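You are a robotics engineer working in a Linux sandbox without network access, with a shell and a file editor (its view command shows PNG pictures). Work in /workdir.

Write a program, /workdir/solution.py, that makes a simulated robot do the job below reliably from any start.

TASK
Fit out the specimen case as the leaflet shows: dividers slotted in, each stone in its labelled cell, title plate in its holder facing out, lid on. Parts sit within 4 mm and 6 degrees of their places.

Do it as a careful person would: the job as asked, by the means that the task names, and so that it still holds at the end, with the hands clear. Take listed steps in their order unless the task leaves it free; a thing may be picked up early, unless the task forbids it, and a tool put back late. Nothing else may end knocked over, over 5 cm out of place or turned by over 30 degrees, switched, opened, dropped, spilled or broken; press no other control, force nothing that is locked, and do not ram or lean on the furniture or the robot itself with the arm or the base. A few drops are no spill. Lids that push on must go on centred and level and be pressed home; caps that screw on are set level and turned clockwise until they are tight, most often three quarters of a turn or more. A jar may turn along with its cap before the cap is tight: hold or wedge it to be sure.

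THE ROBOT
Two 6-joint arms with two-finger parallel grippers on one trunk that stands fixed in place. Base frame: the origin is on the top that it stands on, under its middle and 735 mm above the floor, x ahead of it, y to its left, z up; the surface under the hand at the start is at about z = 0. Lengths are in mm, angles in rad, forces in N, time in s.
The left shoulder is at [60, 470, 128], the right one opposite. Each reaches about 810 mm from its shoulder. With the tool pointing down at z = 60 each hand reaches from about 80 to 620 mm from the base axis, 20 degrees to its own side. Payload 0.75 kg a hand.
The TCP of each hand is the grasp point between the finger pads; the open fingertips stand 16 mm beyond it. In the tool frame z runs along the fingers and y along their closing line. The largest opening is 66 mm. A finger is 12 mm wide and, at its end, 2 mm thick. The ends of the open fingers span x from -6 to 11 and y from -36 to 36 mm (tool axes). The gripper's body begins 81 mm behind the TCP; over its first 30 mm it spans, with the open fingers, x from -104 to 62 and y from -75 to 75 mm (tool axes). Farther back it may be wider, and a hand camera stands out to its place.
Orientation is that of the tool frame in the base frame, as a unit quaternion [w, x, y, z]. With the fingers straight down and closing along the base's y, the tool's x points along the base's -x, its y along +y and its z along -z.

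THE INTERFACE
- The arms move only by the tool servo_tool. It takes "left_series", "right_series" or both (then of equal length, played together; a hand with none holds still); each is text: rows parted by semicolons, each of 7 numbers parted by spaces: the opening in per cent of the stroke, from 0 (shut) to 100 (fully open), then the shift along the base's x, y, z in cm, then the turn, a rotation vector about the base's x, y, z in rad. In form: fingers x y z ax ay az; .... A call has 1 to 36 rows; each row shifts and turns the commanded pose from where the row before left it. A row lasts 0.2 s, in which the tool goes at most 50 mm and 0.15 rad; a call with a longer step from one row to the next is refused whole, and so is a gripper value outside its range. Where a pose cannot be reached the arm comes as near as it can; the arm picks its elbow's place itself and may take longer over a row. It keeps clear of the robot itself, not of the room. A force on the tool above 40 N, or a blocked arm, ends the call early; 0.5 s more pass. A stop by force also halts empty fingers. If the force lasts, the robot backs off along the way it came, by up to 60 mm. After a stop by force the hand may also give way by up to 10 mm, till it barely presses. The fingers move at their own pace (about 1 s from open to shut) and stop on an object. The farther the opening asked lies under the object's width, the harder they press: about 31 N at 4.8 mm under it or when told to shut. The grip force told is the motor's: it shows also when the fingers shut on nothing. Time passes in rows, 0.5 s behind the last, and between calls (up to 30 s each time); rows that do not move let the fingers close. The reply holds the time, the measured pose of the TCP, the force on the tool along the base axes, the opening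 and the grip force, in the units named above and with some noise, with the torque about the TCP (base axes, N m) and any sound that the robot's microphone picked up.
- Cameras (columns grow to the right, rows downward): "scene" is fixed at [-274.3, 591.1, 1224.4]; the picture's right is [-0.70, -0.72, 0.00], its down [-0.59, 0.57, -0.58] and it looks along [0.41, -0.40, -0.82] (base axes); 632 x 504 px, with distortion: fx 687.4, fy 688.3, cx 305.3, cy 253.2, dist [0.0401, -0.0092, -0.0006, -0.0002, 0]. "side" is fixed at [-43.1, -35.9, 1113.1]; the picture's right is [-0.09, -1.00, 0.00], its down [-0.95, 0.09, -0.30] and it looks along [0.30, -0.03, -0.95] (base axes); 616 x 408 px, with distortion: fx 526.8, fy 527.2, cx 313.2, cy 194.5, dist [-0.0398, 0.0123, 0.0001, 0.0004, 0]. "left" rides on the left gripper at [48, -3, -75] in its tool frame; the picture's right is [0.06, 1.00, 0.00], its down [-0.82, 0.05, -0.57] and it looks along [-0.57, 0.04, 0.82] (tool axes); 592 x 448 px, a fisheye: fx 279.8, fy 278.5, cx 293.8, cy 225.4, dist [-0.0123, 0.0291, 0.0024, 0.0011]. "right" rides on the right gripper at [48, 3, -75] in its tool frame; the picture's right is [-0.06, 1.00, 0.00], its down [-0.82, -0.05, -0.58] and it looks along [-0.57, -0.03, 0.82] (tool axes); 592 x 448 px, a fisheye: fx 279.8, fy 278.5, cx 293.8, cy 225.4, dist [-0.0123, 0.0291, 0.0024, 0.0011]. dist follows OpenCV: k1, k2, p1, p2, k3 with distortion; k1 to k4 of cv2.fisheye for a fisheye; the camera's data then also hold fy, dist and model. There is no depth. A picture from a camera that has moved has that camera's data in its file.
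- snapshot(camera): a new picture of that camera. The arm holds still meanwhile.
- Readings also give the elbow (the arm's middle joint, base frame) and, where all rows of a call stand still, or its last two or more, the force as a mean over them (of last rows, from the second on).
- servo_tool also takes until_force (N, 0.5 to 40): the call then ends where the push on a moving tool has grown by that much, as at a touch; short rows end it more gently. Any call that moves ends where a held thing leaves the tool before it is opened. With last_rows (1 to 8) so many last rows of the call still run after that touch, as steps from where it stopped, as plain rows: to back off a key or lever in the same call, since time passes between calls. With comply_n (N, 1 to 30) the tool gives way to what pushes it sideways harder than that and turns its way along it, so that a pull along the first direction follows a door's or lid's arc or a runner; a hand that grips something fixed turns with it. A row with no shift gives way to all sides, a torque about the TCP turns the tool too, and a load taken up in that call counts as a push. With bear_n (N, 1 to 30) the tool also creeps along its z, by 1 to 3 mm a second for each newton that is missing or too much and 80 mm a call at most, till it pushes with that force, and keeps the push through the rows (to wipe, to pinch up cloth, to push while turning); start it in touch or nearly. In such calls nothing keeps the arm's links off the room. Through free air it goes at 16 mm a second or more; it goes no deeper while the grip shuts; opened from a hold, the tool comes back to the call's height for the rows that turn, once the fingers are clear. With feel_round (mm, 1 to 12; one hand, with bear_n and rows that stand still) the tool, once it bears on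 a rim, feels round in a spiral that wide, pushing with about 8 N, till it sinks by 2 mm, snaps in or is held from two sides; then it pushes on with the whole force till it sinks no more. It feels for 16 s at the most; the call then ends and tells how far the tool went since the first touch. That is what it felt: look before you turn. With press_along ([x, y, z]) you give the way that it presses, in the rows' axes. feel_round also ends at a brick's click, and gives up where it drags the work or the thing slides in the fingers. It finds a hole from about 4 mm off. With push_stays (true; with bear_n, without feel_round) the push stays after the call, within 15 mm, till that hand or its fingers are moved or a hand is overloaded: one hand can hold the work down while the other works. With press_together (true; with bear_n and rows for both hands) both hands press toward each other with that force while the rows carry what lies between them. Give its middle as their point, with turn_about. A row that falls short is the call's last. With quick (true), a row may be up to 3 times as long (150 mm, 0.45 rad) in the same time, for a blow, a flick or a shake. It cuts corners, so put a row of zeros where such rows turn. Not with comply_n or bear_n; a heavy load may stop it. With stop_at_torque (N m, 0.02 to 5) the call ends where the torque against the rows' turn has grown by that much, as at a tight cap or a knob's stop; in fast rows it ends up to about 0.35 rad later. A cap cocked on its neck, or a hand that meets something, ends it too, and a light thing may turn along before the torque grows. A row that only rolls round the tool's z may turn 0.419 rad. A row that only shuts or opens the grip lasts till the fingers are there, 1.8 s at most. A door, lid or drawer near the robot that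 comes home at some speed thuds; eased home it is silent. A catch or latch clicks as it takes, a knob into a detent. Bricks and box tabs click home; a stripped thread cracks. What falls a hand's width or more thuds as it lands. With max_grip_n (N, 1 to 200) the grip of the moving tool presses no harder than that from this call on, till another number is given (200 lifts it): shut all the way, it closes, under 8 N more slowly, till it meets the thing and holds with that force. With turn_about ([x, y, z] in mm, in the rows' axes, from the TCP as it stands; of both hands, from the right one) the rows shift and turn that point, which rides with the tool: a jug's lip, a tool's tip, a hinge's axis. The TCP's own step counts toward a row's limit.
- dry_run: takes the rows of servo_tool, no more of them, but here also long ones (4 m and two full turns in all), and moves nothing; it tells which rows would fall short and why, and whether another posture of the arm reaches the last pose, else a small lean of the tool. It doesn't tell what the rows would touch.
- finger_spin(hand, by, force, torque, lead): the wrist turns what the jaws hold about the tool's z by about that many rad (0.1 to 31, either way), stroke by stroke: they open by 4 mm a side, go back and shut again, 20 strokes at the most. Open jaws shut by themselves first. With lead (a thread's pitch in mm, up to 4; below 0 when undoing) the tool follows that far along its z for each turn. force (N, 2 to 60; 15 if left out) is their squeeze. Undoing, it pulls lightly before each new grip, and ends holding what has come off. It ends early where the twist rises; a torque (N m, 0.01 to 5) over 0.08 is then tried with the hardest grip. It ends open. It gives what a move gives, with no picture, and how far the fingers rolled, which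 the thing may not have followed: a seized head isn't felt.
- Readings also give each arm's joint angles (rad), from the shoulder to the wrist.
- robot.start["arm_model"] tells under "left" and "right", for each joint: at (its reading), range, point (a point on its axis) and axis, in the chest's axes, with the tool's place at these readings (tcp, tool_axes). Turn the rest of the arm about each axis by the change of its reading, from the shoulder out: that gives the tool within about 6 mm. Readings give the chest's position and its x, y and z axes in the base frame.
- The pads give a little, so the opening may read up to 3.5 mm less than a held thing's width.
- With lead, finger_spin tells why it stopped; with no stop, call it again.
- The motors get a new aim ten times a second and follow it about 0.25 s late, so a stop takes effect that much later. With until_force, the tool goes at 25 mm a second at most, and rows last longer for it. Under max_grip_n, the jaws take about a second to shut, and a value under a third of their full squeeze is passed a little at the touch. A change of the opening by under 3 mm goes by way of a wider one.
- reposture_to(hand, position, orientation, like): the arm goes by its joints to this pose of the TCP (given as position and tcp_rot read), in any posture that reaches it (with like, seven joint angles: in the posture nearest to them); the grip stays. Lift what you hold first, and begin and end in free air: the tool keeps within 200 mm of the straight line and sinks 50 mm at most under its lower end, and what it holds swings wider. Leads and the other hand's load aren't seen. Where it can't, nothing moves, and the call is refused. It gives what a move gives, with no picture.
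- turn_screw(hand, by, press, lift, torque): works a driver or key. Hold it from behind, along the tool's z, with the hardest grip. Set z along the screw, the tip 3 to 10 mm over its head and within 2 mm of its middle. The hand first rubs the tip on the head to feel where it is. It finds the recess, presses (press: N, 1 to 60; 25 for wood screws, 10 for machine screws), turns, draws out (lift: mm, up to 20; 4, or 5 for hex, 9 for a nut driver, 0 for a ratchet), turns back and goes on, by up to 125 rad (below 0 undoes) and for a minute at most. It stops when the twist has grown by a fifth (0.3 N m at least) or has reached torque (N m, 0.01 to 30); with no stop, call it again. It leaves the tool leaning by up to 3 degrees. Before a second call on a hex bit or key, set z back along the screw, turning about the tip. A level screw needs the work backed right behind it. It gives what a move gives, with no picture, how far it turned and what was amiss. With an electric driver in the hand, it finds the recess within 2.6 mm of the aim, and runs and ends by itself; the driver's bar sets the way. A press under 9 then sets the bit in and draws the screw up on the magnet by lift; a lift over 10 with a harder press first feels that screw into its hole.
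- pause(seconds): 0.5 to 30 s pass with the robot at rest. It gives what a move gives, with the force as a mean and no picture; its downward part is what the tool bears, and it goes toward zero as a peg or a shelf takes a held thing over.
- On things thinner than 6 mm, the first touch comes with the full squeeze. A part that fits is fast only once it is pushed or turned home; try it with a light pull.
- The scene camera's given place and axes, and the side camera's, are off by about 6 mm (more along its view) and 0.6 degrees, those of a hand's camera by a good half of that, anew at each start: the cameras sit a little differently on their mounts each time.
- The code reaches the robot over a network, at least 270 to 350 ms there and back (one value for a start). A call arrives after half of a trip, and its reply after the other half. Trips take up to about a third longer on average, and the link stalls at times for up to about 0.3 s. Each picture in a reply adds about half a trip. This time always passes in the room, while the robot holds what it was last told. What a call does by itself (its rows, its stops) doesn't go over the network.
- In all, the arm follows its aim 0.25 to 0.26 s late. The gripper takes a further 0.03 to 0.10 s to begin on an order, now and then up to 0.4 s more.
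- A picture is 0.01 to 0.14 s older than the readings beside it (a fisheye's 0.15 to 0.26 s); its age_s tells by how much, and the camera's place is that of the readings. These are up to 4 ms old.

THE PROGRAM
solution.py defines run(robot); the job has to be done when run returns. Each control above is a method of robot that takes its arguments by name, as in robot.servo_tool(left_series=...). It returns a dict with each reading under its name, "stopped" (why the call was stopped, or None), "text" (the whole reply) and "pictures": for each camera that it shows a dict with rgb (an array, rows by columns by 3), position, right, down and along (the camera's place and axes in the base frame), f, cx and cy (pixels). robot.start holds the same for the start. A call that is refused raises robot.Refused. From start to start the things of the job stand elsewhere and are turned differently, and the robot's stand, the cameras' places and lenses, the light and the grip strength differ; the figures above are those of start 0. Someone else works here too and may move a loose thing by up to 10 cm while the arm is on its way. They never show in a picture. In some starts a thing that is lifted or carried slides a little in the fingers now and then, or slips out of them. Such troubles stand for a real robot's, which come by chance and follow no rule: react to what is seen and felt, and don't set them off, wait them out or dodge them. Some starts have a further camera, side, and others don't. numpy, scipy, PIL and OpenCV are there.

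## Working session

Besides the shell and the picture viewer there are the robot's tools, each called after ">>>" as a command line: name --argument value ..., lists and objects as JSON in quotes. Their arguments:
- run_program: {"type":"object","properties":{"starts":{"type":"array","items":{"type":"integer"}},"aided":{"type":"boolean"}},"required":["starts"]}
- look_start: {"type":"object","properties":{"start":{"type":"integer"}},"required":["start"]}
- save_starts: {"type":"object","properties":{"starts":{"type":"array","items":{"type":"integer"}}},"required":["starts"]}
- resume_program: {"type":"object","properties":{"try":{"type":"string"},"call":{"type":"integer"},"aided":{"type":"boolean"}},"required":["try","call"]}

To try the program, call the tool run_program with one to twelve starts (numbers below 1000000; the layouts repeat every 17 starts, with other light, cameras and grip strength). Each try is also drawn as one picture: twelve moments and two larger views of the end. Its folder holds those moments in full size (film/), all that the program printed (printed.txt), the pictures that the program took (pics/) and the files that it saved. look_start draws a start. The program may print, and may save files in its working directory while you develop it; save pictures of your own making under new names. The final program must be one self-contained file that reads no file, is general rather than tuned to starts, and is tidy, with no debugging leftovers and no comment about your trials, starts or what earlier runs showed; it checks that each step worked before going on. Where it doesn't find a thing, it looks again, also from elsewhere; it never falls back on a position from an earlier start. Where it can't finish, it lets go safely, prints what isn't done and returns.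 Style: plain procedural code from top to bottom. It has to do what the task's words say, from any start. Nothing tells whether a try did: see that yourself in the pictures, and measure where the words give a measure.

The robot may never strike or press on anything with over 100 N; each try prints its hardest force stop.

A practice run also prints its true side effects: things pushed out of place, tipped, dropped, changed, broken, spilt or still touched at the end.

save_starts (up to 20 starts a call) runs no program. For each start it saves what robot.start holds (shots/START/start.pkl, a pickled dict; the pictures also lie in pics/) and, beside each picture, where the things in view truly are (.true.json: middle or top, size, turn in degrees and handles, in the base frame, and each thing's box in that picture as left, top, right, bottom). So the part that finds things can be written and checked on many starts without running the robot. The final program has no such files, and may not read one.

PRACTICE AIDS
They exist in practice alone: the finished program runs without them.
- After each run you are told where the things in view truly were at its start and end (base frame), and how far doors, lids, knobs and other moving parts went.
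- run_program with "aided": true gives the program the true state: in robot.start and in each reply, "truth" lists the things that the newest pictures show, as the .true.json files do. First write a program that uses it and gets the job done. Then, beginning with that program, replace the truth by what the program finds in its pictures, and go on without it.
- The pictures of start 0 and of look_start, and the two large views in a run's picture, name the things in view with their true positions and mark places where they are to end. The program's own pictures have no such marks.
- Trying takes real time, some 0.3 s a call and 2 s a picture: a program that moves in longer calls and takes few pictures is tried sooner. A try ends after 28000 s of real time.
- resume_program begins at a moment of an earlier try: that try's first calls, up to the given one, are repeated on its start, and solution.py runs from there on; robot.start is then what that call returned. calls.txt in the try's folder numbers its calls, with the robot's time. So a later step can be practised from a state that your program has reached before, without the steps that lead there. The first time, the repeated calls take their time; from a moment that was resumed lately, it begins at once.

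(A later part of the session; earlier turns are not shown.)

```bash
cd /workdir; ls parts dev runs | head -120; wc -l parts/*.py
```

```text
dev:
build.py
cal0.pkl
cal1.pkl
cal8.pkl
calib.pkl
cov.npz
cov.py
cov2.py
devlog.py
f1.py
f2.py
f3.py
f4.py
geo.py
kin.py
lib.py
m1.py
m2.py
m3.py
mini.py
mock.py
p1.py
r1.py
r2.py
r3.py
r4.py
r5.py
r6.py
r7.py
r8.py
ringfit.py
ringposes.pkl
rl.py
s1.py
s2.py
stonefeat.pkl
t1.py
t2.py
t3.py
t4.py
t5.py
t6.py
t7.py
t8.py
t9.py
u.py
x1.py
x2.py
x3.py

parts:
10_geometry.py
20_arms.py
30_room.py
40_pictures.py
45_shapes.py
50_fit.py
60_calibrate.py
70_search.py
75_stones.py
80_locate.py
85_plan.py
90_steps.py
95_run.py

runs:
002_start3
003_start0
004_start0
005_start0
005_start1
005_start8
006_start0
006_start3
007_start0
007_start1
007_start2
007_start3
007_start4
007_start5
007_start6
007_start7
007_start8
008_start1
008_start2
008_start4
009_start10
009_start3
009_start9
   74 parts/10_geometry.py
  185 parts/20_arms.py
  165 parts/30_room.py
  141 parts/40_pictures.py
   87 parts/45_shapes.py
  110 parts/50_fit.py
  132 parts/60_calibrate.py
   95 parts/70_search.py
  186 parts/75_stones.py
  116 parts/80_locate.py
  166 parts/85_plan.py
  261 parts/90_steps.py
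   16 parts/95_run.py
 1734 total
```

```bash
cd /workdir; cat parts/10_geometry.py parts/20_arms.py parts/30_room.py
```

```text
import contextlib
import itertools

import cv2
import numpy as np
from scipy.optimize import least_squares, linear_sum_assignment
from scipy.spatial.transform import Rotation

cv2.setNumThreads(1)


class Trouble(Exception):
    """A step did not work out."""


# --------------------------------------------------------------------------
# Poses: 4x4 matrices in mm, single or stacked
# --------------------------------------------------------------------------

def shift(x=0.0, y=0.0, z=0.0):
    pose = np.eye(4)
    pose[:3, 3] = x, y, z
    return pose


def turn(axis, angle):
    angle = np.asarray(angle, float)
    pose = np.tile(np.eye(4), angle.shape + (1, 1))
    i, j = {'x': (1, 2), 'y': (2, 0), 'z': (0, 1)}[axis]
    pose[..., i, i] = pose[..., j, j] = np.cos(angle)
    pose[..., j, i] = np.sin(angle)
    pose[..., i, j] = -np.sin(angle)
    return pose


def to_pose(vector):
    """The pose of a position followed by a rotation vector."""
    pose = shift(*vector[:3])
    pose[:3, :3] = cv2.Rodrigues(np.array(vector[3:], float))[0]
    return pose


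def gap(start, end):
    """The shift and the turn, along the base axes, that lead from one pose to another."""
    rotation = Rotation.from_matrix(end[:3, :3] @ start[:3, :3].T)
    return np.r_[end[:3, 3] - start[:3, 3], rotation.as_rotvec()]


def inverse(pose):
    return np.linalg.inv(pose)


def apply(pose, points):
    return np.asarray(points) @ pose[:3, :3].T + pose[:3, 3]


def length(vectors):
    return np.linalg.norm(vectors, axis=-1)


def heading(pose):
    return np.arctan2(pose[1, 0], pose[0, 0])


def box(x, y, z):
    """Middle and half size of the box with these three ranges."""
    low, high = np.sort([x, y, z], axis=1).T
    return np.r_[(low + high) / 2, (high - low) / 2]


def grid(*axes):
    return np.array(list(itertools.product(*axes)), float)


# --------------------------------------------------------------------------
# The arms
# --------------------------------------------------------------------------

HANDS = ('left', 'right')
OTHER = {'left': 'right', 'right': 'left'}
SIDE = {'left': 1, 'right': -1}
SHOULDER = {hand: shift(60, 470 * SIDE[hand], 128) for hand in HANDS}
UPPER_ARM, UPPER_LEAN = np.hypot(60, 300), np.arctan2(60, 300)
FOREARM, WRIST_TO_TCP, FULL_OPENING = 300.0, 199.7, 66.0
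JOINT_LOW = np.array([-2.9, -1.6, 0.48, -1.9, 0.35, -2.92])
JOINT_HIGH = np.array([2.9, 1.15, 2.9, 1.9, 2.08, 2.92])
POINTING_DOWN = np.diag([-1.0, 1, -1, 1])
CAMERA_MOUNT = {'left': to_pose([48, -3, -74.8, -0.4905, -0.4614, 1.4593]),
                'right': to_pose([48, 3, -74.0, -0.4694, -0.4977, 1.5742])}
# Usual size of an arm's errors: six joint zeros, its stand, its camera's mount.
ERROR_SIZE = np.repeat([0.02, 0.05, 3, 0.005, 4, 0.005], 3)

arms = {}       # for each hand: joints, opening, errors, held thing
things = {}     # for each thing that has been found: pose, shape
doubted = set()  # the things that are no longer where they were seen
session = {}    # the robot


def free_hands():
    return [hand for hand in HANDS if not arms[hand]['held']]


def nearest_hand(point):
    return min(free_hands(), key=lambda hand: length(SHOULDER[hand][:3, 3] - point))


def links(hand, joints):
    """Poses of the elbow and of the TCP for these joint angles."""
    q = np.moveaxis(np.asarray(joints), -1, 0)
    elbow = (SHOULDER[hand] @ turn('z', q[0]) @ turn('y', q[1]) @ shift(60, 0, 300)
             @ turn('y', q[2] - np.pi / 2))
    tool = (elbow @ shift(FOREARM) @ turn('x', q[3]) @ turn('y', q[4]) @ turn('x', q[5])
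            @ turn('y', np.pi / 2) @ shift(z=WRIST_TO_TCP))
    return elbow, tool


def solve_joints(hand, tool):
    """Joint angles for a pose of the TCP; the arm is stretched out where it is too far."""
    wrist = tool[..., :3, 3] - tool[..., :3, 2] * WRIST_TO_TCP - SHOULDER[hand][:3, 3]
    x, y, z = np.moveaxis(wrist, -1, 0)
    cosine = (length(wrist) ** 2 - UPPER_ARM ** 2 - FOREARM ** 2) / (2 * UPPER_ARM * FOREARM)
    bend = np.arccos(np.clip(cosine, -1, 1))
    swing = np.arctan2(y, x)
    lean = (np.arctan2(np.hypot(x, y), z) - UPPER_LEAN
            - np.arctan2(FOREARM * np.sin(bend), UPPER_ARM + FOREARM * np.cos(bend)))
    elbow = bend + UPPER_LEAN
    rest = turn('y', np.pi / 2 - lean - elbow) @ turn('z', -swing) @ tool @ turn('y', -np.pi / 2)
    return np.stack([swing, lean, elbow, np.arctan2(rest[..., 1, 0], -rest[..., 2, 0]),
                     np.arccos(np.clip(rest[..., 0, 0], -1, 1)),
                     np.arctan2(rest[..., 0, 1], rest[..., 0, 2])], axis=-1)


def tool_pose(hand, joints=None, errors=None):
    """Where the TCP truly is when the joints read like this (as now, if not given)."""
    joints = arms[hand]['joints'] if joints is None else joints
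    errors = arms[hand]['errors'] if errors is None else errors
    return to_pose(errors[6:12]) @ links(hand, joints + errors[:6])[1]


def joints_for(hand, tool):
    """The joint readings at which the TCP truly has this pose."""
    errors = arms[hand]['errors']
    return solve_joints(hand, inverse(to_pose(errors[6:12])) @ tool) - errors[:6]


def joint_margin(joints):
    return np.minimum(joints - JOINT_LOW, JOINT_HIGH - joints).min(axis=-1)


def motor_aim(hand, joints, push):
    """The pose to command so that the soft joints come to these angles.

    Each joint sags under the arm's weight and trails by its friction; push (-1 to 1)
    is the share of that friction which the motor is to take up, and which way.
    """
    elbow, tool = links(hand, joints + np.r_[np.zeros((1, 6)), np.eye(6) * 1e-4])
    energy = (0.52 * elbow[:, 2, 3] + 0.6 * (elbow @ [150, 0, 0, 1])[:, 2]
              + 0.9 * (tool @ [-15, 0, -105, 1])[:, 2])
    torque = (energy[0] - energy[1:]) * 98.1
    sag = torque * [0, 2.85, 2.4, 12, 12, 0]
    friction = np.array([4.8, 3.5 + 1.15 * abs(torque[1]), 8, 2.6, 1.5, 5.8])
    return links(hand, joints + (friction * push - sag) / 1000)[1]


def take_readings(reply):
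    for hand in HANDS:
        w, x, y, z = reply[hand + '_tcp_rot']
        tool = to_pose(np.r_[reply[hand + '_position'],
                             Rotation.from_quat([x, y, z, w]).as_rotvec()])
        arms[hand].update(joints=solve_joints(hand, tool), width=reply[hand + '_gripper_width'])
        if arms[hand]['held']:
            things[arms[hand]['held']]['pose'] = tool_pose(hand) @ arms[hand]['in_hand']


def check_grips():
    """Notice a thing that has slipped out: the fingers have then closed further."""
    for arm in arms.values():
        if arm['held'] and arm['width'] < 0.4 * arm['grip']:
            name, arm['held'] = arm['held'], None
            doubted.add(name)
            raise Trouble(f'the {name} has slipped out of the fingers')


def servo(hand, steps, **options):
    """Send rows of shifts and turns (mm, rad). Tells why the arm was stopped, if it was."""
    percent = np.clip(100 * arms[hand]['opening'] / FULL_OPENING, 0, 100)
    rows = [' '.join(f'{value:.5f}' for value in (percent, *step[:3] / 10, *step[3:]))
            for step in steps]
    for first in range(0, len(rows), 36):
        series = {hand + '_series': '; '.join(rows[first:first + 36])}
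        reply = session['robot'].servo_tool(**series, **options)
        take_readings(reply)
        check_grips()
        if reply['stopped']:
            return reply['stopped']
    return None


def follow(hand, path, boost=1.0, **options):
    """Run through a list of joint angles, one a row, and ease off the motors at its end."""
    arm = arms[hand]
    aims = [motor_aim(hand, arm['aimed'], 0)]
    for before, joints in zip([arm['joints'], *path], path):
        aims.append(motor_aim(hand, joints, boost * np.clip((joints - before) / 0.002, -1, 1)))
    aims += [aims[-1], aims[-1], motor_aim(hand, path[-1], 0)]
    stopped = servo(hand, [gap(a, b) for a, b in zip(aims, aims[1:])], **options)
    # A small miss is partly chance, so only half of it is put down to the aim.
    miss = gap(tool_pose(hand), tool_pose(hand, path[-1]))
    by_chance = not stopped and length(miss[:3]) < 3.5
    arm['aimed'] = (arm['joints'] + path[-1]) / 2 if by_chance else arm['joints']
    return stopped


def paced(hand, path, step):
    """Rows along a dense path of joint angles, with a gentle start and end."""
    tools = links(hand, path)[1]
    strides = np.maximum(length(np.diff(tools[:, :3, 3], axis=0)) / step,
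                         length(np.diff(tools[:, :3, :3], axis=0).reshape(-1, 9)) / 0.16)
    covered = np.r_[0, np.cumsum(strides + 1e-9)]
    speeds = np.minimum(1, 0.45 * np.arange(1, np.ceil(covered[-1] / 2) + 2))
    marks = np.cumsum(np.r_[speeds, speeds[::-1]])
    marks *= covered[-1] / marks[-1]
    return np.stack([np.interp(marks, covered, angles) for angles in path.T], axis=1)


def straight_path(hand, start, end):
    way = gap(start, end)
    tools = []
    for share in np.linspace(0, 1, 3 + int(length(way[:3]) / 8 + length(way[3:]) / 0.05)):
        tools.append(to_pose(way * share) @ shift(*-start[:3, 3]) @ start)
        tools[-1][:3, 3] += start[:3, 3]
    return joints_for(hand, np.array(tools))


def slide(hand, goal, step=20, **options):
    """Move the TCP in a straight line. Tells why the arm was stopped, if it was."""
    path = straight_path(hand, tool_pose(hand), goal)
    if joint_margin(path).min() < -0.1:
        raise Trouble(f'the {hand} arm cannot reach that far')
    return follow(hand, paced(hand, path, step), **options)


def settle(hand, goal, within=0.7, lever=60):
    """Correct what the joints' friction has left, until the TCP is that near its goal."""
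    for _ in range(5):
        miss = gap(tool_pose(hand), goal)
        if max(length(miss[:3]), length(miss[3:]) * lever) < within:
            return
        if length(miss[:3]) > 8 or length(miss[3:]) > 0.05:
            slide(hand, goal)
        else:
            follow(hand, [joints_for(hand, goal)], boost=0.7)


def set_opening(hand, opening):
    arms[hand]['opening'] = min(opening, FULL_OPENING)
    servo(hand, np.zeros((4, 6)))


# --------------------------------------------------------------------------
# Keeping clear of things
# --------------------------------------------------------------------------

MAT_TOP = 9.0
LOOSE_TOP, HOVER = 50.0, 74.0    # no way leads lower than the one; hands wait at the other
BODY_BALLS = np.array(
    [(0, y, -104, 30) for y in (-50, 0, 50)] + [(50, 0, -88, 18), (0, 0, -150, 46)]
    + [(x, y, -120, 34) for x in (-35, -75) for y in (-20, 20)] + [(0, 0, -205, 58)], float)
FIXTURES = np.array([box((-56, 56), (-56, 56), (0, 70)), box((-30, 30), (-30, 30), (0, 1100))])
STANDS = {hand: [(68, 470 * SIDE[hand], 11, x, y, 11) for x, y in ((100, 42), (72, 72), (42, 100))]
          for hand in HANDS}


def finger_points(opening, side):
    """Corners of one finger's outline at several heights, in the tool frame."""
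    return np.array([(x, side * (opening / 2 + y), 16 - up)
                     for up in (0, 6, 12, 18, 24, 30, 36, 44, 52, 61, 74)
                     for x in (-1.5 - 0.42 * up, 4, 9 + 0.2 * up if up < 60 else 31)
                     for y in (0.11 * up, 0.5 + 0.47 * up)])


def hand_balls(opening, load=None):
    """Balls (x, y, z, radius in the tool frame) that cover the hand and what it holds."""
    points = [finger_points(opening, side) for side in (-1, 1)]
    points = np.vstack(points + ([] if load is None else [load]))
    carriages = [(0, side * (opening / 2 + 14), -68, 28) for side in (-1, 1)]
    return np.vstack([np.c_[points, np.zeros(len(points))], carriages, BODY_BALLS])


def carried_points(name, in_hand):
    """Points all over a thing's boxes, in the frame of the hand that holds it."""
    return apply(in_hand, np.vstack([
        grid(*[np.linspace(m - h, m + h, 2 + int(h / 12)) for m, h in zip(part[:3], part[3:])])
        for part in things[name]['shape']['boxes']]))


def arm_balls(hand, joints, balls):
    """Middles (pose, ball, xyz) and radii of the balls that cover an arm."""
    errors = arms[hand]['errors']
    elbow, tool = to_pose(errors[6:12]) @ np.array(links(hand, np.atleast_2d(joints) + errors[:6]))
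    in_hand = balls[:, :3] @ tool[:, :3, :3].transpose(0, 2, 1) + tool[:, None, :3, 3]
    along = np.linspace(0, 1, 6)[:, None]
    joint = elbow[:, None, :3, 3]
    forearm = joint + along * FOREARM * elbow[:, None, :3, 0]
    upper = joint + 0.8 * along * (SHOULDER[hand][:3, 3] - joint)
    return np.concatenate([in_hand, forearm, upper], axis=1), np.r_[balls[:, 3], [50] * 12]


def present_balls(hand):
    arm = arms[hand]
    load = carried_points(arm['held'], arm['in_hand']) if arm['held'] else None
    return hand_balls(max(arm['width'], arm['opening']), load)


def box_distance(points, boxes):
    outside = np.abs(points[..., None, :] - boxes[:, :3]) - boxes[:, 3:]
    return (length(np.maximum(outside, 0)) + np.minimum(outside.max(axis=-1), 0)).min(axis=-1)


def clearance(hand, joints, balls=None, ignore=(), floor=LOOSE_TOP, other_arm=True):
    """For each row of joint angles, how near the arm comes to anything (60 mm at most)."""
    middles, radii = arm_balls(hand, joints, present_balls(hand) if balls is None else balls)
    room = np.minimum(middles[..., 2] - radii - floor, 60)
    obstacles = [(np.eye(4), np.vstack([FIXTURES, STANDS[hand]]))]
    obstacles += [(thing['pose'], thing['shape']['boxes']) for name, thing in things.items()
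                  if name not in (*ignore, *doubted, arms[hand]['held'])]
    for pose, boxes in obstacles:
        local = apply(inverse(pose), middles)
        low, high = (boxes[:, :3] - boxes[:, 3:]).min(0), (boxes[:, :3] + boxes[:, 3:]).max(0)
        near = np.maximum(low - local, local - high).max(axis=-1) - radii < room
        away = box_distance(local[near], boxes) - np.broadcast_to(radii, near.shape)[near]
        room[near] = np.minimum(room[near], away)
    room = room.min(axis=1)
    return np.minimum(room, arm_gap(hand, middles, radii)) if other_arm else room


def arm_gap(hand, middles, radii):
    """For each pose, the distance of an arm's balls from the other arm as that stands now."""
    other = OTHER[hand]
    theirs, sizes = arm_balls(other, arms[other]['joints'], hand_balls(arms[other]['width']))
    return ball_distance(middles, radii, theirs[0], sizes)


def ball_distance(middles, radii, others, other_radii):
    """For each pose, the least distance of its balls from a set of other balls."""
    keep, keep_other = thinned(radii), thinned(other_radii)
    apart = length(middles[:, keep, None] - others[keep_other])
    return (apart - np.maximum(radii[keep, None], 4) - np.maximum(other_radii[keep_other], 4)
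            ).min(axis=(1, 2))


def thinned(radii):
    return (radii > 0) | (np.arange(len(radii)) % 5 == 0)


def rest_joints(hand):
    return joints_for(hand, shift(260, 400 * SIDE[hand], 230) @ POINTING_DOWN)


def free_path(hand, goal):
    """A dense path of joint angles to the goal that keeps off everything known, or None."""
    start = arms[hand]['joints']

    def raised(joints, up, least=0.0):
        tool = tool_pose(hand, joints)
        for back in np.linspace(least, 0.4, 9):
            inward = (SHOULDER[hand][:2, 3] - tool[:2, 3]) * back
            higher = joints_for(hand, shift(*inward, up) @ tool)
            if joint_margin(higher) > 0:
                return higher
        return joints

    routes = [[]]
    for via in ([], [rest_joints(hand)]):
        for up in (40, 90, 150):
            routes += [[raised(start, up), *via, raised(goal, up)], [*via, raised(goal, up)],
                       [raised(start, up), *via],
                       [raised(start, up - 30, 0.25), *via, raised(goal, up - 30, 0.25)]]
    ends = clearance(hand, [start, goal]) - 2
    for route in routes if ends[1] > 2 else ():
        corners = [start, *route, goal]
        path = np.vstack([np.linspace(a, b, 2 + int(np.abs(b - a) @ [40, 40, 30, 15, 15, 10]))
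                          for a, b in zip(corners, corners[1:])])
        places = links(hand, path)[1][:, :3, 3]
        wanted = np.minimum(ends[0] + length(places - places[0]) / 5,
                            ends[1] + length(places - places[-1]) / 5)
        if (clearance(hand, path) > np.minimum(wanted, 22)).all():
            return path
    return None


def travel(hand, goal):
    """Take the arm through free air to these joint angles; the other arm makes room."""
    other = OTHER[hand]
    path = free_path(hand, goal)
    crowded = path is None or arm_gap(hand, *arm_balls(hand, goal, present_balls(hand)))[0] < 50
    if crowded and not arms[other]['held']:
        aside = free_path(other, rest_joints(other))
        if aside is not None:
            follow(other, paced(other, aside, 40))
            path = free_path(hand, goal)
    if path is None:
        raise Trouble(f'the {hand} arm has no free way')
    if follow(hand, paced(hand, path, 30 if arms[hand]['held'] else 40)):
        raise Trouble(f'the {hand} arm was stopped on its way')


def rest(hand):
    if np.abs(arms[hand]['joints'] - rest_joints(hand)).max() > 0.1:
        travel(hand, rest_joints(hand))


def hover_pose(hand, tool):
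    """The tool pose right above this one at which the hand and its load clear the case."""
    balls = present_balls(hand)
    return shift(z=max(HOVER - (apply(tool, balls[:, :3])[:, 2] - balls[:, 3]).min(), 0)) @ tool


def rise(hand):
    goal = hover_pose(hand, tool_pose(hand))
    if goal[2, 3] > tool_pose(hand)[2, 3] + 5 and slide(hand, goal, step=14):
        raise Trouble(f'the {hand} hand was stopped on its way up')
```

```bash
cd /workdir; cat parts/40_pictures.py parts/45_shapes.py parts/50_fit.py parts/60_calibrate.py
```

```text
# --------------------------------------------------------------------------
# Pictures from the hand cameras
# --------------------------------------------------------------------------

BEST_SIGHT = np.radians(12)     # from the tool's axis: the part of the picture the fingers leave free


def camera_pose(shot, errors=None):
    hand = shot['hand']
    errors = arms[hand]['errors'] if errors is None else errors
    tool = shot['correction'] @ tool_pose(hand, shot['joints'], errors)
    return tool @ to_pose(errors[12:]) @ CAMERA_MOUNT[hand]


def project(shot, points):
    """Pixels of points given in the camera's frame."""
    radius = np.hypot(points[..., 0], points[..., 1]) + 1e-9
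    angle = np.minimum(np.arctan2(radius, points[..., 2]), 1.5)
    scale = angle * np.polyval(np.r_[shot['dist'][::-1], 1], angle ** 2) / radius
    return points[..., :2] * scale[..., None] * shot['focal'] + shot['centre']


def sample(image, pixels, interpolation=cv2.INTER_LINEAR):
    pixels = pixels.astype(np.float32)
    return cv2.remap(image, pixels[..., 0], pixels[..., 1], interpolation)


def photograph(hand):
    picture = session['robot'].snapshot(camera=hand)['pictures'][hand]
    return {'hand': hand, 'joints': arms[hand]['joints'], 'rgb': np.array(picture['rgb']),
            'focal': np.array([picture['f'], picture['fy']]), 'dist': np.array(picture['dist']),
            'centre': np.array([picture['cx'], picture['cy']]), 'correction': np.eye(4),
            'arms': {name: (arm['joints'], arm['width']) for name, arm in arms.items()}}


def open_view(shot):
    """Mask of the pixels in which the robot is not in its own way."""
    if 'open' in shot:
        return shot['open']
    hand, to_camera = shot['hand'], inverse(camera_pose(shot))
    mask = np.zeros(shot['rgb'].shape[:2], np.uint8)
    cv2.circle(mask, np.int32(shot['centre']).tolist(), int(1.1 * shot['focal'][0]), 1, -1)
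    cv2.rectangle(mask, (0, 0), (mask.shape[1] - 1, mask.shape[0] - 1), 0, 4)

    def cover(points, border):
        outline = cv2.convexHull(np.int32(project(shot, apply(to_camera, points))))
        cv2.fillConvexPoly(mask, outline, 0)
        cv2.polylines(mask, [outline], True, 0, border)

    for name, (joints, width) in shot['arms'].items():
        for side in (-1, 1):
            finger = apply(tool_pose(name, joints), finger_points(width, side))
            for first in range(0, len(finger) - 6, 6):
                cover(finger[first:first + 12], 5)
            cover(apply(tool_pose(name, joints),
                        grid((-35, 30), side * (width / 2 + np.array([8, 36])), (-50, -74))), 5)
        middles, radii = arm_balls(name, joints, hand_balls(width))
        own = 12 if name == hand else len(radii)
        for middle, radius in zip(middles[0, -own:], radii[-own:]):
            if radius > 0 and apply(to_camera, middle)[2] > radius / 2:
                cover(middle + grid(*[(-0.7, 0.7)] * 3) * radius * 0.9, 1)
    shot['open'] = mask
    return mask


def plan_points(frame, size, scale):
    """Points in rows (along y) and columns (along x) that tile a rectangle round a frame."""
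    x, y = np.meshgrid(*[(np.arange(round(side / scale)) + 0.5) * scale - side / 2 for side in size])
    return apply(frame, np.dstack([x, y, 0 * x]))


def plan_view(shot, frame, size, scale):
    """The picture as it falls on a rectangle in the frame's xy plane, and where it is valid."""
    columns, rows = (round(side / scale) for side in size)
    coarse = 4 if columns % 4 == rows % 4 == 0 and columns > 200 else 1
    pixels = project(shot, plan_points(inverse(camera_pose(shot)) @ frame, size, scale * coarse))
    pixels = cv2.resize(np.float32(pixels), (columns, rows))
    valid = sample(open_view(shot), pixels, cv2.INTER_NEAREST) > 0
    return sample(shot['rgb'], pixels).astype(np.float32), valid


def behind(eye, points, boxes, shrink):
    """Which points are hidden from the eye by one of the boxes."""
    rays = (points - eye)[:, None] + 1e-9
    half = np.maximum(boxes[:, 3:] - shrink, 0.1)
    one, two = (boxes[:, :3] - half - eye) / rays, (boxes[:, :3] + half - eye) / rays
    enter, leave = np.minimum(one, two).max(axis=-1), np.maximum(one, two).min(axis=-1)
    return ((enter < leave) & (enter < 1) & (leave > 0)).any(axis=1)


def hidden(eye, points, skip=()):
    """Which points of the room a known thing hides from the eye."""
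    covered = behind(eye, points, FIXTURES, 0)
    for name, thing in things.items():
        if name not in skip and name not in doubted:
            back = inverse(thing['pose'])
            covered |= behind(apply(back, eye), apply(back, points), thing['shape']['screens'], 0.3)
    return covered


def view_pose(hand, target, bearing, slant, distance):
    """The tool pose whose camera looks at the target along a bearing, slanted from the plumb."""
    sight = shift(*target) @ turn('z', bearing) @ turn('y', -np.asarray(slant))
    return (sight @ shift(z=distance) @ turn('y', BEST_SIGHT) @ POINTING_DOWN
            @ shift(*-CAMERA_MOUNT[hand][:3, 3]))


def behind_arm(hand, eye, points):
    """Which points an arm hides from the eye."""
    middles, radii = arm_balls(hand, arms[hand]['joints'], hand_balls(arms[hand]['width']))
    rays, middles = (points - eye)[:, None], middles[0] - eye
    along = np.clip((rays * middles).sum(axis=2) / length(rays) ** 2, 0, 1)
    return (length(along[..., None] * rays - middles) < radii + 5).any(axis=1)


def look(hand, points, eye, skip=()):
    """Photograph some points from as near to the wished place as the arm can safely get."""
    points, other = np.atleast_2d(points), OTHER[hand]
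    target, busy = points.mean(axis=0), bool(arms[other]['held'])
    arms[hand]['opening'] = 0 if arms[hand]['held'] else FULL_OPENING
    choices = grid(np.radians(range(0, 360, 15)), np.radians(range(-10, 70, 10)))
    tools = np.vstack([view_pose(hand, target, *choices.T, length(eye - target) * factor)
                       for factor in (1, 1.25, 1.6, 2)])
    joints = joints_for(hand, tools)
    reachable = joint_margin(joints) > 0.02
    joints, eyes = joints[reachable], (tools @ CAMERA_MOUNT[hand])[reachable, :3, 3]
    cost = length(eyes - eye) + 8 * np.abs(joints - arms[hand]['joints']).sum(axis=1)
    views = []
    for index in np.argsort(cost):
        if len(views) < 25 and clearance(hand, joints[index], other_arm=busy)[0] > 24:
            unseen = hidden(eyes[index], points, skip) | (busy & behind_arm(other, eyes[index], points))
            views.append((cost[index] + 400 * unseen.mean(), index))
    for _, index in sorted(views)[:6]:
        if not busy and behind_arm(other, eyes[index], points).any():
            rest(other)
        if not busy or free_path(hand, joints[index]) is not None:
            travel(hand, joints[index])
            return photograph(hand)
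    raise Trouble(f'the {hand} camera cannot get a view')


# --------------------------------------------------------------------------
# The shapes of the job's things
# --------------------------------------------------------------------------

def edges(*corners, closed=False, piece=12, ink=False):
    """Pieces (middle, half vector, printed or not) of the line through some corners."""
    corners = np.array(corners, float)
    pieces = []
    for start, end in zip(corners, np.roll(corners, -1, axis=0) if closed else corners[1:]):
        count = max(1, round(length(end - start) / piece))
        pieces += [np.r_[start + (end - start) * (index + 0.5) / count,
                         (end - start) * 0.42 / count, ink] for index in range(count)]
    return np.array(pieces)


def rectangle(half_x, half_y, z, **options):
    return edges((half_x, half_y, z), (-half_x, half_y, z), (-half_x, -half_y, z),
                 (half_x, -half_y, z), closed=True, **options)


def circle(x, y, z, radius, count=14, **options):
    angles = np.arange(count) * 2 * np.pi / count
    radius /= np.cos(np.pi / count) ** 0.7
    return edges(*np.c_[x + radius * np.cos(angles), y + radius * np.sin(angles), 0 * angles + z],
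                 closed=True, piece=99, **options)


def make_shape(boxes, *edge_lists, screens=None):
    boxes = np.reshape(boxes, (-1, 6))
    return {'boxes': boxes, 'screens': boxes if screens is None else np.reshape(screens, (-1, 6)),
            'edges': np.vstack([np.zeros((0, 7)), *edge_lists])}


# The case's frame lies on the middle of its card, x away from the plate holder.
CARD_HEIGHT, LINER_HEIGHT, RIM_HEIGHT, PITCH = 19.4, 33.6, 41.6, 62.0
CELLS = grid((PITCH, 0, -PITCH), np.array([1.5, 0.5, -0.5, -1.5]) * PITCH, [0])
RING_OFFSET, RING_RADIUS = -3.1, 18.6
# How much each cell's ring darkens the card in red, green and blue.
RING_INKS = np.array([(6, 8, 4), (3, 4, 9), (7, 4, 6), (1, 1, 1), (3, 6.5, 7), (4, 6, 7),
                      (7, 6, 3), (0, 0.5, 9), (1, 1, 1), (1, 9, 4), (1, 1, 1), (1, 5, 9)])
CASE_WALLS = [wall for s in (-1, 1) for wall in (
    box((96 * s, 102 * s), (-133, 133), (-10, RIM_HEIGHT)),
    box((-102, 102), (127 * s, 133 * s), (-10, RIM_HEIGHT)),
    box((91 * s, 96 * s), (-127, 127), (0, LINER_HEIGHT)),
    box((-96, 96), (122 * s, 127 * s), (0, LINER_HEIGHT)))]
RINGS = make_shape(CASE_WALLS, *[circle(*cell, RING_RADIUS, ink=True) for cell in CELLS])
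CASE = make_shape(
    CASE_WALLS + [box((-96, 96), (-127, 127), (-10, 0)), box((-109.3, -102), (-39.5, 39.5), (-8, 17.5))],
    *[circle(*cell + (RING_OFFSET, 0, 0), RING_RADIUS, ink=True) for cell in CELLS],
    rectangle(102, 133, RIM_HEIGHT), rectangle(91, 122, LINER_HEIGHT), rectangle(91, 122, 0, piece=24),
    rectangle(102, 133, -10, piece=24), screens=CASE_WALLS)

# The lid's frame lies on the middle of its top.
LID_BARS = [bar for s in (-1, 1) for bar in (box((83.7 * s, 95.5 * s), (-126.3, 126.3), (-8, 0)),
                                             box((-95.5, 95.5), (114.3 * s, 126.3 * s), (-8, 0)))]
KNOB = box((-7, 7), (-7, 7), (0, 21.5))
LID = make_shape([box((-95.5, 95.5), (-126.3, 126.3), (-8, 0)), KNOB],
                 rectangle(95.5, 126.3, 0), rectangle(83.7, 114.3, 0), rectangle(95.5, 126.3, -8, piece=24),
                 circle(0, 0, 21.5, 9.2, count=12), screens=LID_BARS)


def slab(half_length, half_width, half_height, notches=(), notched_edge=1):
    """A strip that stands along x round its middle, notched from its upper or lower edge."""
    x, z = half_length, half_height
    lines = [edges((end, -half_width, level), (end, half_width, level))
             for end in (-x, x) for level in (-z, z)]
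    for y in (-half_width, half_width):
        outline = [(x, y, -z), (-x, y, -z), (-x, y, z)]
        for place in notches:
            outline += [(place - 2.2, y, z), (place - 2.2, y, 0), (place + 2.2, y, 0), (place + 2.2, y, z)]
        lines.append(edges(*np.array(outline + [(x, y, z)]) * (1, 1, notched_edge), closed=True, piece=10))
    return make_shape([(0, 0, 0, x, half_width, z)], *lines)


LONG_DIVIDER = slab(126.5, 2, 13, (-PITCH, 0, PITCH))
SHORT_DIVIDER = slab(95.5, 2, 13, (-PITCH / 2, PITCH / 2), -1)
PLATE = slab(35, 1.9, 15.5)

MAT = make_shape([box((-159.5, 159.5), (-440, 440), (-MAT_TOP, 0))], rectangle(159.5, 440, 0, piece=24),
                 rectangle(151.7, 428, 0, piece=24), screens=[])
# The leaflet's frame lies on the middle of its lower edge; it leans back along x.
LEAFLET = make_shape(
    [box((0.46 * z, 190), (-213, 213), (z, z + 20)) for z in range(0, 280, 20)],
    edges((129, 210.7, 276), (0, 210.7, 1), (0, -210.7, 1), (129, -210.7, 276), piece=16),
    screens=[box((0.47 * z + 24, 150), (-205, 205), (z, z + 40)) for z in range(0, 240, 40)])


# --------------------------------------------------------------------------
# Fitting a thing's edges to pictures
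# --------------------------------------------------------------------------

def trace(shot, shape, pose, spread, skip):
    """Search across each visible edge piece of a shape for edges in the picture.

    Gives, for each piece, the offsets (pixels) and weights of the edges found, and how a
    small change of the pose, in units of spread, moves the piece across itself.
    """
    camera = camera_pose(shot)
    to_camera, eye = inverse(camera) @ pose, camera[:3, 3]
    pieces = shape['edges']
    spots = pieces[:, None, :3] + np.linspace(-1, 1, 7)[:, None] * pieces[:, None, 3:6]
    pixels = project(shot, apply(to_camera, spots))
    tangent = pixels[:, -1] - pixels[:, 0]
    seen = sample(open_view(shot), pixels, cv2.INTER_NEAREST).all(axis=1) & (length(tangent) > 2)
    for end in (0, -1):
        seen[seen] = ~(hidden(eye, apply(pose, spots[seen, end]), skip)
                       | behind(apply(inverse(pose), eye), spots[seen, end], shape['screens'], 0.3))
    if not seen.any():
        return None
    pieces, pixels, tangent = pieces[seen], pixels[seen], tangent[seen]
    normal = tangent[:, ::-1] * [1, -1] / length(tangent)[:, None]
    moved = [project(shot, apply(to_camera @ to_pose(nudge), pieces[:, :3]))
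             for nudge in np.diag(spread) / 100]
    rates = ((np.array(moved) - pixels[:, 3]) * normal).sum(axis=2).T * 100

    reach = int(np.clip(2.5 * np.percentile(length(rates), 90), 3, 45)) + 4
    offsets = np.arange(-reach, reach + 0.1, 0.5)
    band = (pixels[:, :, None] + normal[:, None, None] * offsets[:, None]).reshape(-1, len(offsets), 2)
    colours = sample(shot['rgb'].astype(np.float32), band, cv2.INTER_CUBIC)
    colours = colours.reshape(len(pieces), 7, -1, 3).mean(axis=1)
    smooth = cv2.GaussianBlur(colours, (7, 1), 1.1)
    level = cv2.blur(colours.mean(axis=2), (17, 1)) + 12
    step = length(np.roll(smooth, 1, axis=1) - np.roll(smooth, -1, axis=1))
    before, after = np.roll(smooth, 5, axis=1), np.roll(smooth, -5, axis=1)
    line = np.maximum(length(before + after - 2 * smooth) - length(before - after), 0) / 2
    ink = pieces[:, 6:] > 0
    strength = np.where(ink, length(before + after - 2 * smooth), step) / level
    low, high = np.roll(strength, 1, axis=1), np.roll(strength, -1, axis=1)
    peak = (strength > low) & (strength >= high) & (np.abs(offsets) < reach - 2.5)
    peak &= sample(open_view(shot), band[3::7], cv2.INTER_NEAREST) > 0
    place = offsets + 0.25 * (low - high) / np.minimum(low + high - 2 * strength, -1e-6)
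    contrast = np.where(ink, line / level, strength) * peak
    best = np.argsort(-contrast, axis=1)[:, :8]
    contrast = np.take_along_axis(contrast, best, axis=1)
    return {'points': pieces[:, :3], 'pixels': pixels[:, 3], 'normal': normal, 'rates': rates,
            'offsets': np.take_along_axis(place * peak, best, axis=1),
            'weights': contrast ** 2 / (contrast ** 2 + 0.06 ** 2)}


def agreement(offsets, weights, predicted, blur):
    """How well each piece lies on a picture edge, and that edge's offset."""
    match = weights * np.exp(-0.5 * np.minimum((offsets - predicted[..., None]) / blur, 9) ** 2)
    nearest = match.argmax(axis=-1)[..., None]
    return (np.take_along_axis(match, nearest, axis=-1)[..., 0],
            np.take_along_axis(np.broadcast_to(offsets, match.shape), nearest, axis=-1)[..., 0])


def best_change(rates, offsets, weights, done, tries):
    """The change of pose, in units of its spread, that lays the most pieces on edges."""
    guesses = np.zeros((1, 6))
    if tries:
        places = np.arange(-50, 50.1, 0.5)
        table = agreement(offsets[:, None], weights[:, None], places, 1.5)[0]
        table -= cv2.blur(table, (41, 1))
        random = np.random.default_rng(0)
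        for scatter in (1.0, 0.3):
            guesses = np.repeat(guesses, tries // len(guesses), axis=0)
            guesses = guesses + scatter * random.normal(size=guesses.shape)
            columns = np.clip(np.rint(guesses @ rates.T * 2).astype(int) + 100, 0, 200)
            score = table[np.arange(len(rates)), columns].sum(axis=1)
            guesses = guesses[np.argsort(-score)[:16]]
        guesses = np.vstack([guesses, np.zeros(6)])
    for blur in (2, 1.5, 1.2, 1, 0.8, 0.8, 0.8) if tries else (1, 0.8, 0.7, 0.6, 0.6):
        match, target = agreement(offsets, weights, guesses @ rates.T, blur)
        normal = np.einsum('gn,ni,nj->gij', match / blur ** 2, rates, rates) + np.eye(6)
        pull = (match * target / blur ** 2) @ rates - done
        guesses = np.linalg.solve(normal, pull[..., None])[..., 0]
    score = agreement(offsets, weights, guesses @ rates.T, 0.8)[0].sum(axis=1)
    return guesses[np.argmax(score - 0.5 * length(guesses + done) ** 2)]


def fit(shape, pose, shots, spread, skip=(), tries=2400):
    """Lay a shape on the pictures, starting from a pose that is off by about spread.

    The spread is in the shape's axes (3 in mm, 3 in degrees). Gives the pose and a quality
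    (0 to 1) that is high if the pictures confirm many edges, in every part of the shape.
    """
    spread = np.r_[spread[:3], np.radians(spread[3:])] + 1e-4
    done = np.zeros(6)
    for scale, tries in ((1, tries), (0.3, tries // 4), (0.05, 0)):
        traces = [found for shot in shots
                  if (found := trace(shot, shape, pose, spread * scale, skip))]
        if not traces:
            return pose, 0.0
        points, rates, offsets, weights = (np.vstack([found[key] for found in traces])
                                           for key in ('points', 'rates', 'offsets', 'weights'))
        scale = scale if tries else 1
        rates = rates if tries else rates / 0.05
        change = best_change(rates, offsets, weights, done * scale, tries)
        pose = pose @ to_pose(change * scale * spread)
        done += change * scale
    match = agreement(offsets, weights, rates @ change, 0.9)[0]
    part = (3 * points[:, 0] / (np.abs(shape['edges'][:, 0]).max() + 0.1) + 3).astype(int)
    shares = (np.bincount(part, match) + 6 * match.mean()) / (np.bincount(part) + 6)
    return pose, (2 * match.mean() + shares.min()) / 3 * match.sum() / (match.sum() + 3)


# --------------------------------------------------------------------------
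# Finding the case's card, and learning the arms' errors from its rings
# --------------------------------------------------------------------------

def search_rings(shot, frame, size, angles):
    """Score and pose of the best match of the card's twelve rings round a frame."""
    image, valid = plan_view(shot, frame, size, 1.0)
    image = np.log(cv2.GaussianBlur(image, (0, 0), 0.7) + 10)
    ink = cv2.morphologyEx(image, cv2.MORPH_BLACKHAT, np.ones((5, 5)))
    ink *= (valid / np.maximum(1, ink.max(axis=2) / 0.2))[..., None]
    ink = cv2.resize(ink, None, fx=0.5, fy=0.5, interpolation=cv2.INTER_AREA)
    rows, columns = ink.shape[:2]
    away = np.hypot(*np.mgrid[-14:15, -14:15]) * 2
    margin, best = 75, (0.0, frame)
    for scale in np.arange(0.88, 1.14, 0.04):
        ring = np.exp(-0.5 * ((away - RING_RADIUS * scale) / 1.5) ** 2)
        disc = 1.0 * (away < (RING_RADIUS + 5) * scale)
        rings = np.maximum(cv2.filter2D(ink, -1, ring / ring.sum() - disc / disc.sum()), 1e-6)
        likeness = (rings / length(rings)[..., None]) @ (RING_INKS.T / length(RING_INKS))
        maps = np.float32(np.sqrt(length(rings))[..., None] * np.exp(15 * (likeness - 1)))
        maps = cv2.blur(cv2.dilate(maps, np.ones((3, 3))), (3, 3))
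        maps = [np.pad(layer, margin) for layer in cv2.split(maps)]
        for angle in angles:
            steps = np.rint(apply(turn('z', angle), CELLS) * scale / 2).astype(int) + margin
            total = sum(layer[y:y + rows, x:x + columns] for layer, (x, y, _) in zip(maps, steps))
            _, score, _, (column, row) = cv2.minMaxLoc(total)
            if score > best[0]:
                pose = frame @ shift(2 * column + 1 - size[0] / 2, 2 * row + 1 - size[1] / 2)
                eye = camera_pose(shot)[:3, 3]
                pose[:3, 3] = eye + (pose[:3, 3] - eye) / scale
                best = score, pose @ turn('z', angle)
    return best


def sight_rings(shot, card):
    """The points of the rings that a picture shows, with their pixels, or None."""
    pose = search_rings(shot, card, (320, 380), np.radians(np.arange(-9, 10, 3)))[1]
    pose, quality = fit(RINGS, pose, [shot], (3, 3, 5, 3, 3, 1.5), skip=things)
    if quality < 0.48:
        return None
    found = trace(shot, RINGS, pose, np.full(6, 1e-4), things)
    match, offset = agreement(found['offsets'], found['weights'], np.zeros(len(found['rates'])), 0.6)
    good = match > 0.4
    if good.sum() < 35:
        return None
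    return {'shot': shot, 'pose': pose, 'points': found['points'][good],
            'normal': found['normal'][good],
            'pixels': (found['pixels'] + found['normal'] * offset[:, None])[good]}


def solve_errors(sightings, card):
    """The arms' errors and the card's pose that explain all the sightings of the rings."""
    def unpack(unknowns):
        errors = {hand: unknowns[18 * index:18 * index + 18] * ERROR_SIZE
                  for index, hand in enumerate(HANDS)}
        return errors, card @ shift(*unknowns[36:38] * 30) @ turn('z', unknowns[38] * 0.1)

    def misses(unknowns):
        errors, pose = unpack(unknowns)
        rows = []
        for seen in sightings:
            shot = seen['shot']
            to_camera = inverse(camera_pose(shot, errors[shot['hand']])) @ pose
            pixels = project(shot, apply(to_camera, seen['points']))
            rows.append(((pixels - seen['pixels']) * seen['normal']).sum(axis=1))
        return np.concatenate(rows + [unknowns])

    unknowns = least_squares(misses, np.zeros(39), loss='soft_l1', f_scale=3, max_nfev=12).x
    unknowns = least_squares(misses, unknowns, loss='cauchy', f_scale=1.5, max_nfev=8).x
    return *unpack(unknowns), np.median(np.abs(misses(unknowns)))


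def varied_views(hand, card, count):
    """Joint angles, as unlike each other as can be, from which the card is in view."""
    choices = grid(np.radians(range(0, 360, 15)), np.radians(range(-10, 45, 10)))
    target = card[:3, 3] + (0, 25 * SIDE[hand], 0)
    joints = joints_for(hand, np.vstack([view_pose(hand, target, *choices.T, distance)
                                         for distance in (200, 270)]))
    joints = joints[joint_margin(joints) > 0.08]
    joints = joints[clearance(hand, joints, floor=MAT_TOP + 30, other_arm=False) > 45]
    chosen = [arms[hand]['joints']]
    for _ in range(min(count, len(joints))):
        apart = length((joints[:, None] - np.array(chosen)) * [2, 2, 1.5, 1.5, 1.5, 0.5])
        chosen.append(joints[apart.min(axis=1).argmax()])
    return sorted(chosen[1:], key=lambda angles: angles[5])


# Places for the camera in a look over the table: x, distance from the middle, bearing inward.
SURVEY = ((340, 40, -90), (260, 320, -90), (100, 80, 0), (100, 240, 0), (500, 320, -60),
          (460, 360, 0), (380, 200, 90), (260, 560, 90), (420, 560, 90), (620, 480, 150))


def survey(hand, height):
    rest(OTHER[hand])
    arms[hand]['opening'] = FULL_OPENING
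    shots = []
    for x, y, bearing in SURVEY:
        eye = x, y * SIDE[hand], height
        joints = joints_for(hand, view_pose(hand, eye, -np.radians(bearing) * SIDE[hand], 0.1, 0))
        if joint_margin(joints) > 0 and clearance(hand, joints, other_arm=False)[0] > 20:
            travel(hand, joints)
            shots.append(photograph(hand))
    return shots


def calibrate(shots, card_shots):
    """Find the card in the survey, view it from all sides and learn the arms' errors."""
    table = shift(400, 0, CARD_HEIGHT)
    facing = sorted(shots, key=lambda shot: -plan_view(shot, table, (300, 400), 10)[1].sum())
    card = max((search_rings(shot, table, (600, 700), np.radians(range(-180, 180, 4)))
                for shot in facing[:3]), key=lambda found: found[0])[1]
    card[2, 3] = CARD_HEIGHT
    sightings = []
    for hand in HANDS:
        rest(OTHER[hand])
        for joints in varied_views(hand, card, 8):
            travel(hand, joints)
            card_shots.append(photograph(hand))
            sightings.append(sight_rings(card_shots[-1], card))
    sightings = [seen for seen in sightings + [sight_rings(shot, card) for shot in facing[:4]] if seen]
    errors, card, miss = solve_errors(sightings, card)
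    counts = [sum(seen['shot']['hand'] == hand for seen in sightings) for hand in HANDS]
    print('calibration', counts, miss)
    if min(counts) < 5 or miss > 0.5:
        raise Trouble('the rings on the card of the case were not seen well enough')
    for hand in HANDS:
        arms[hand]['errors'] = errors[hand]
    for shot in shots + card_shots:
        shot.pop('open', None)
    return card
```

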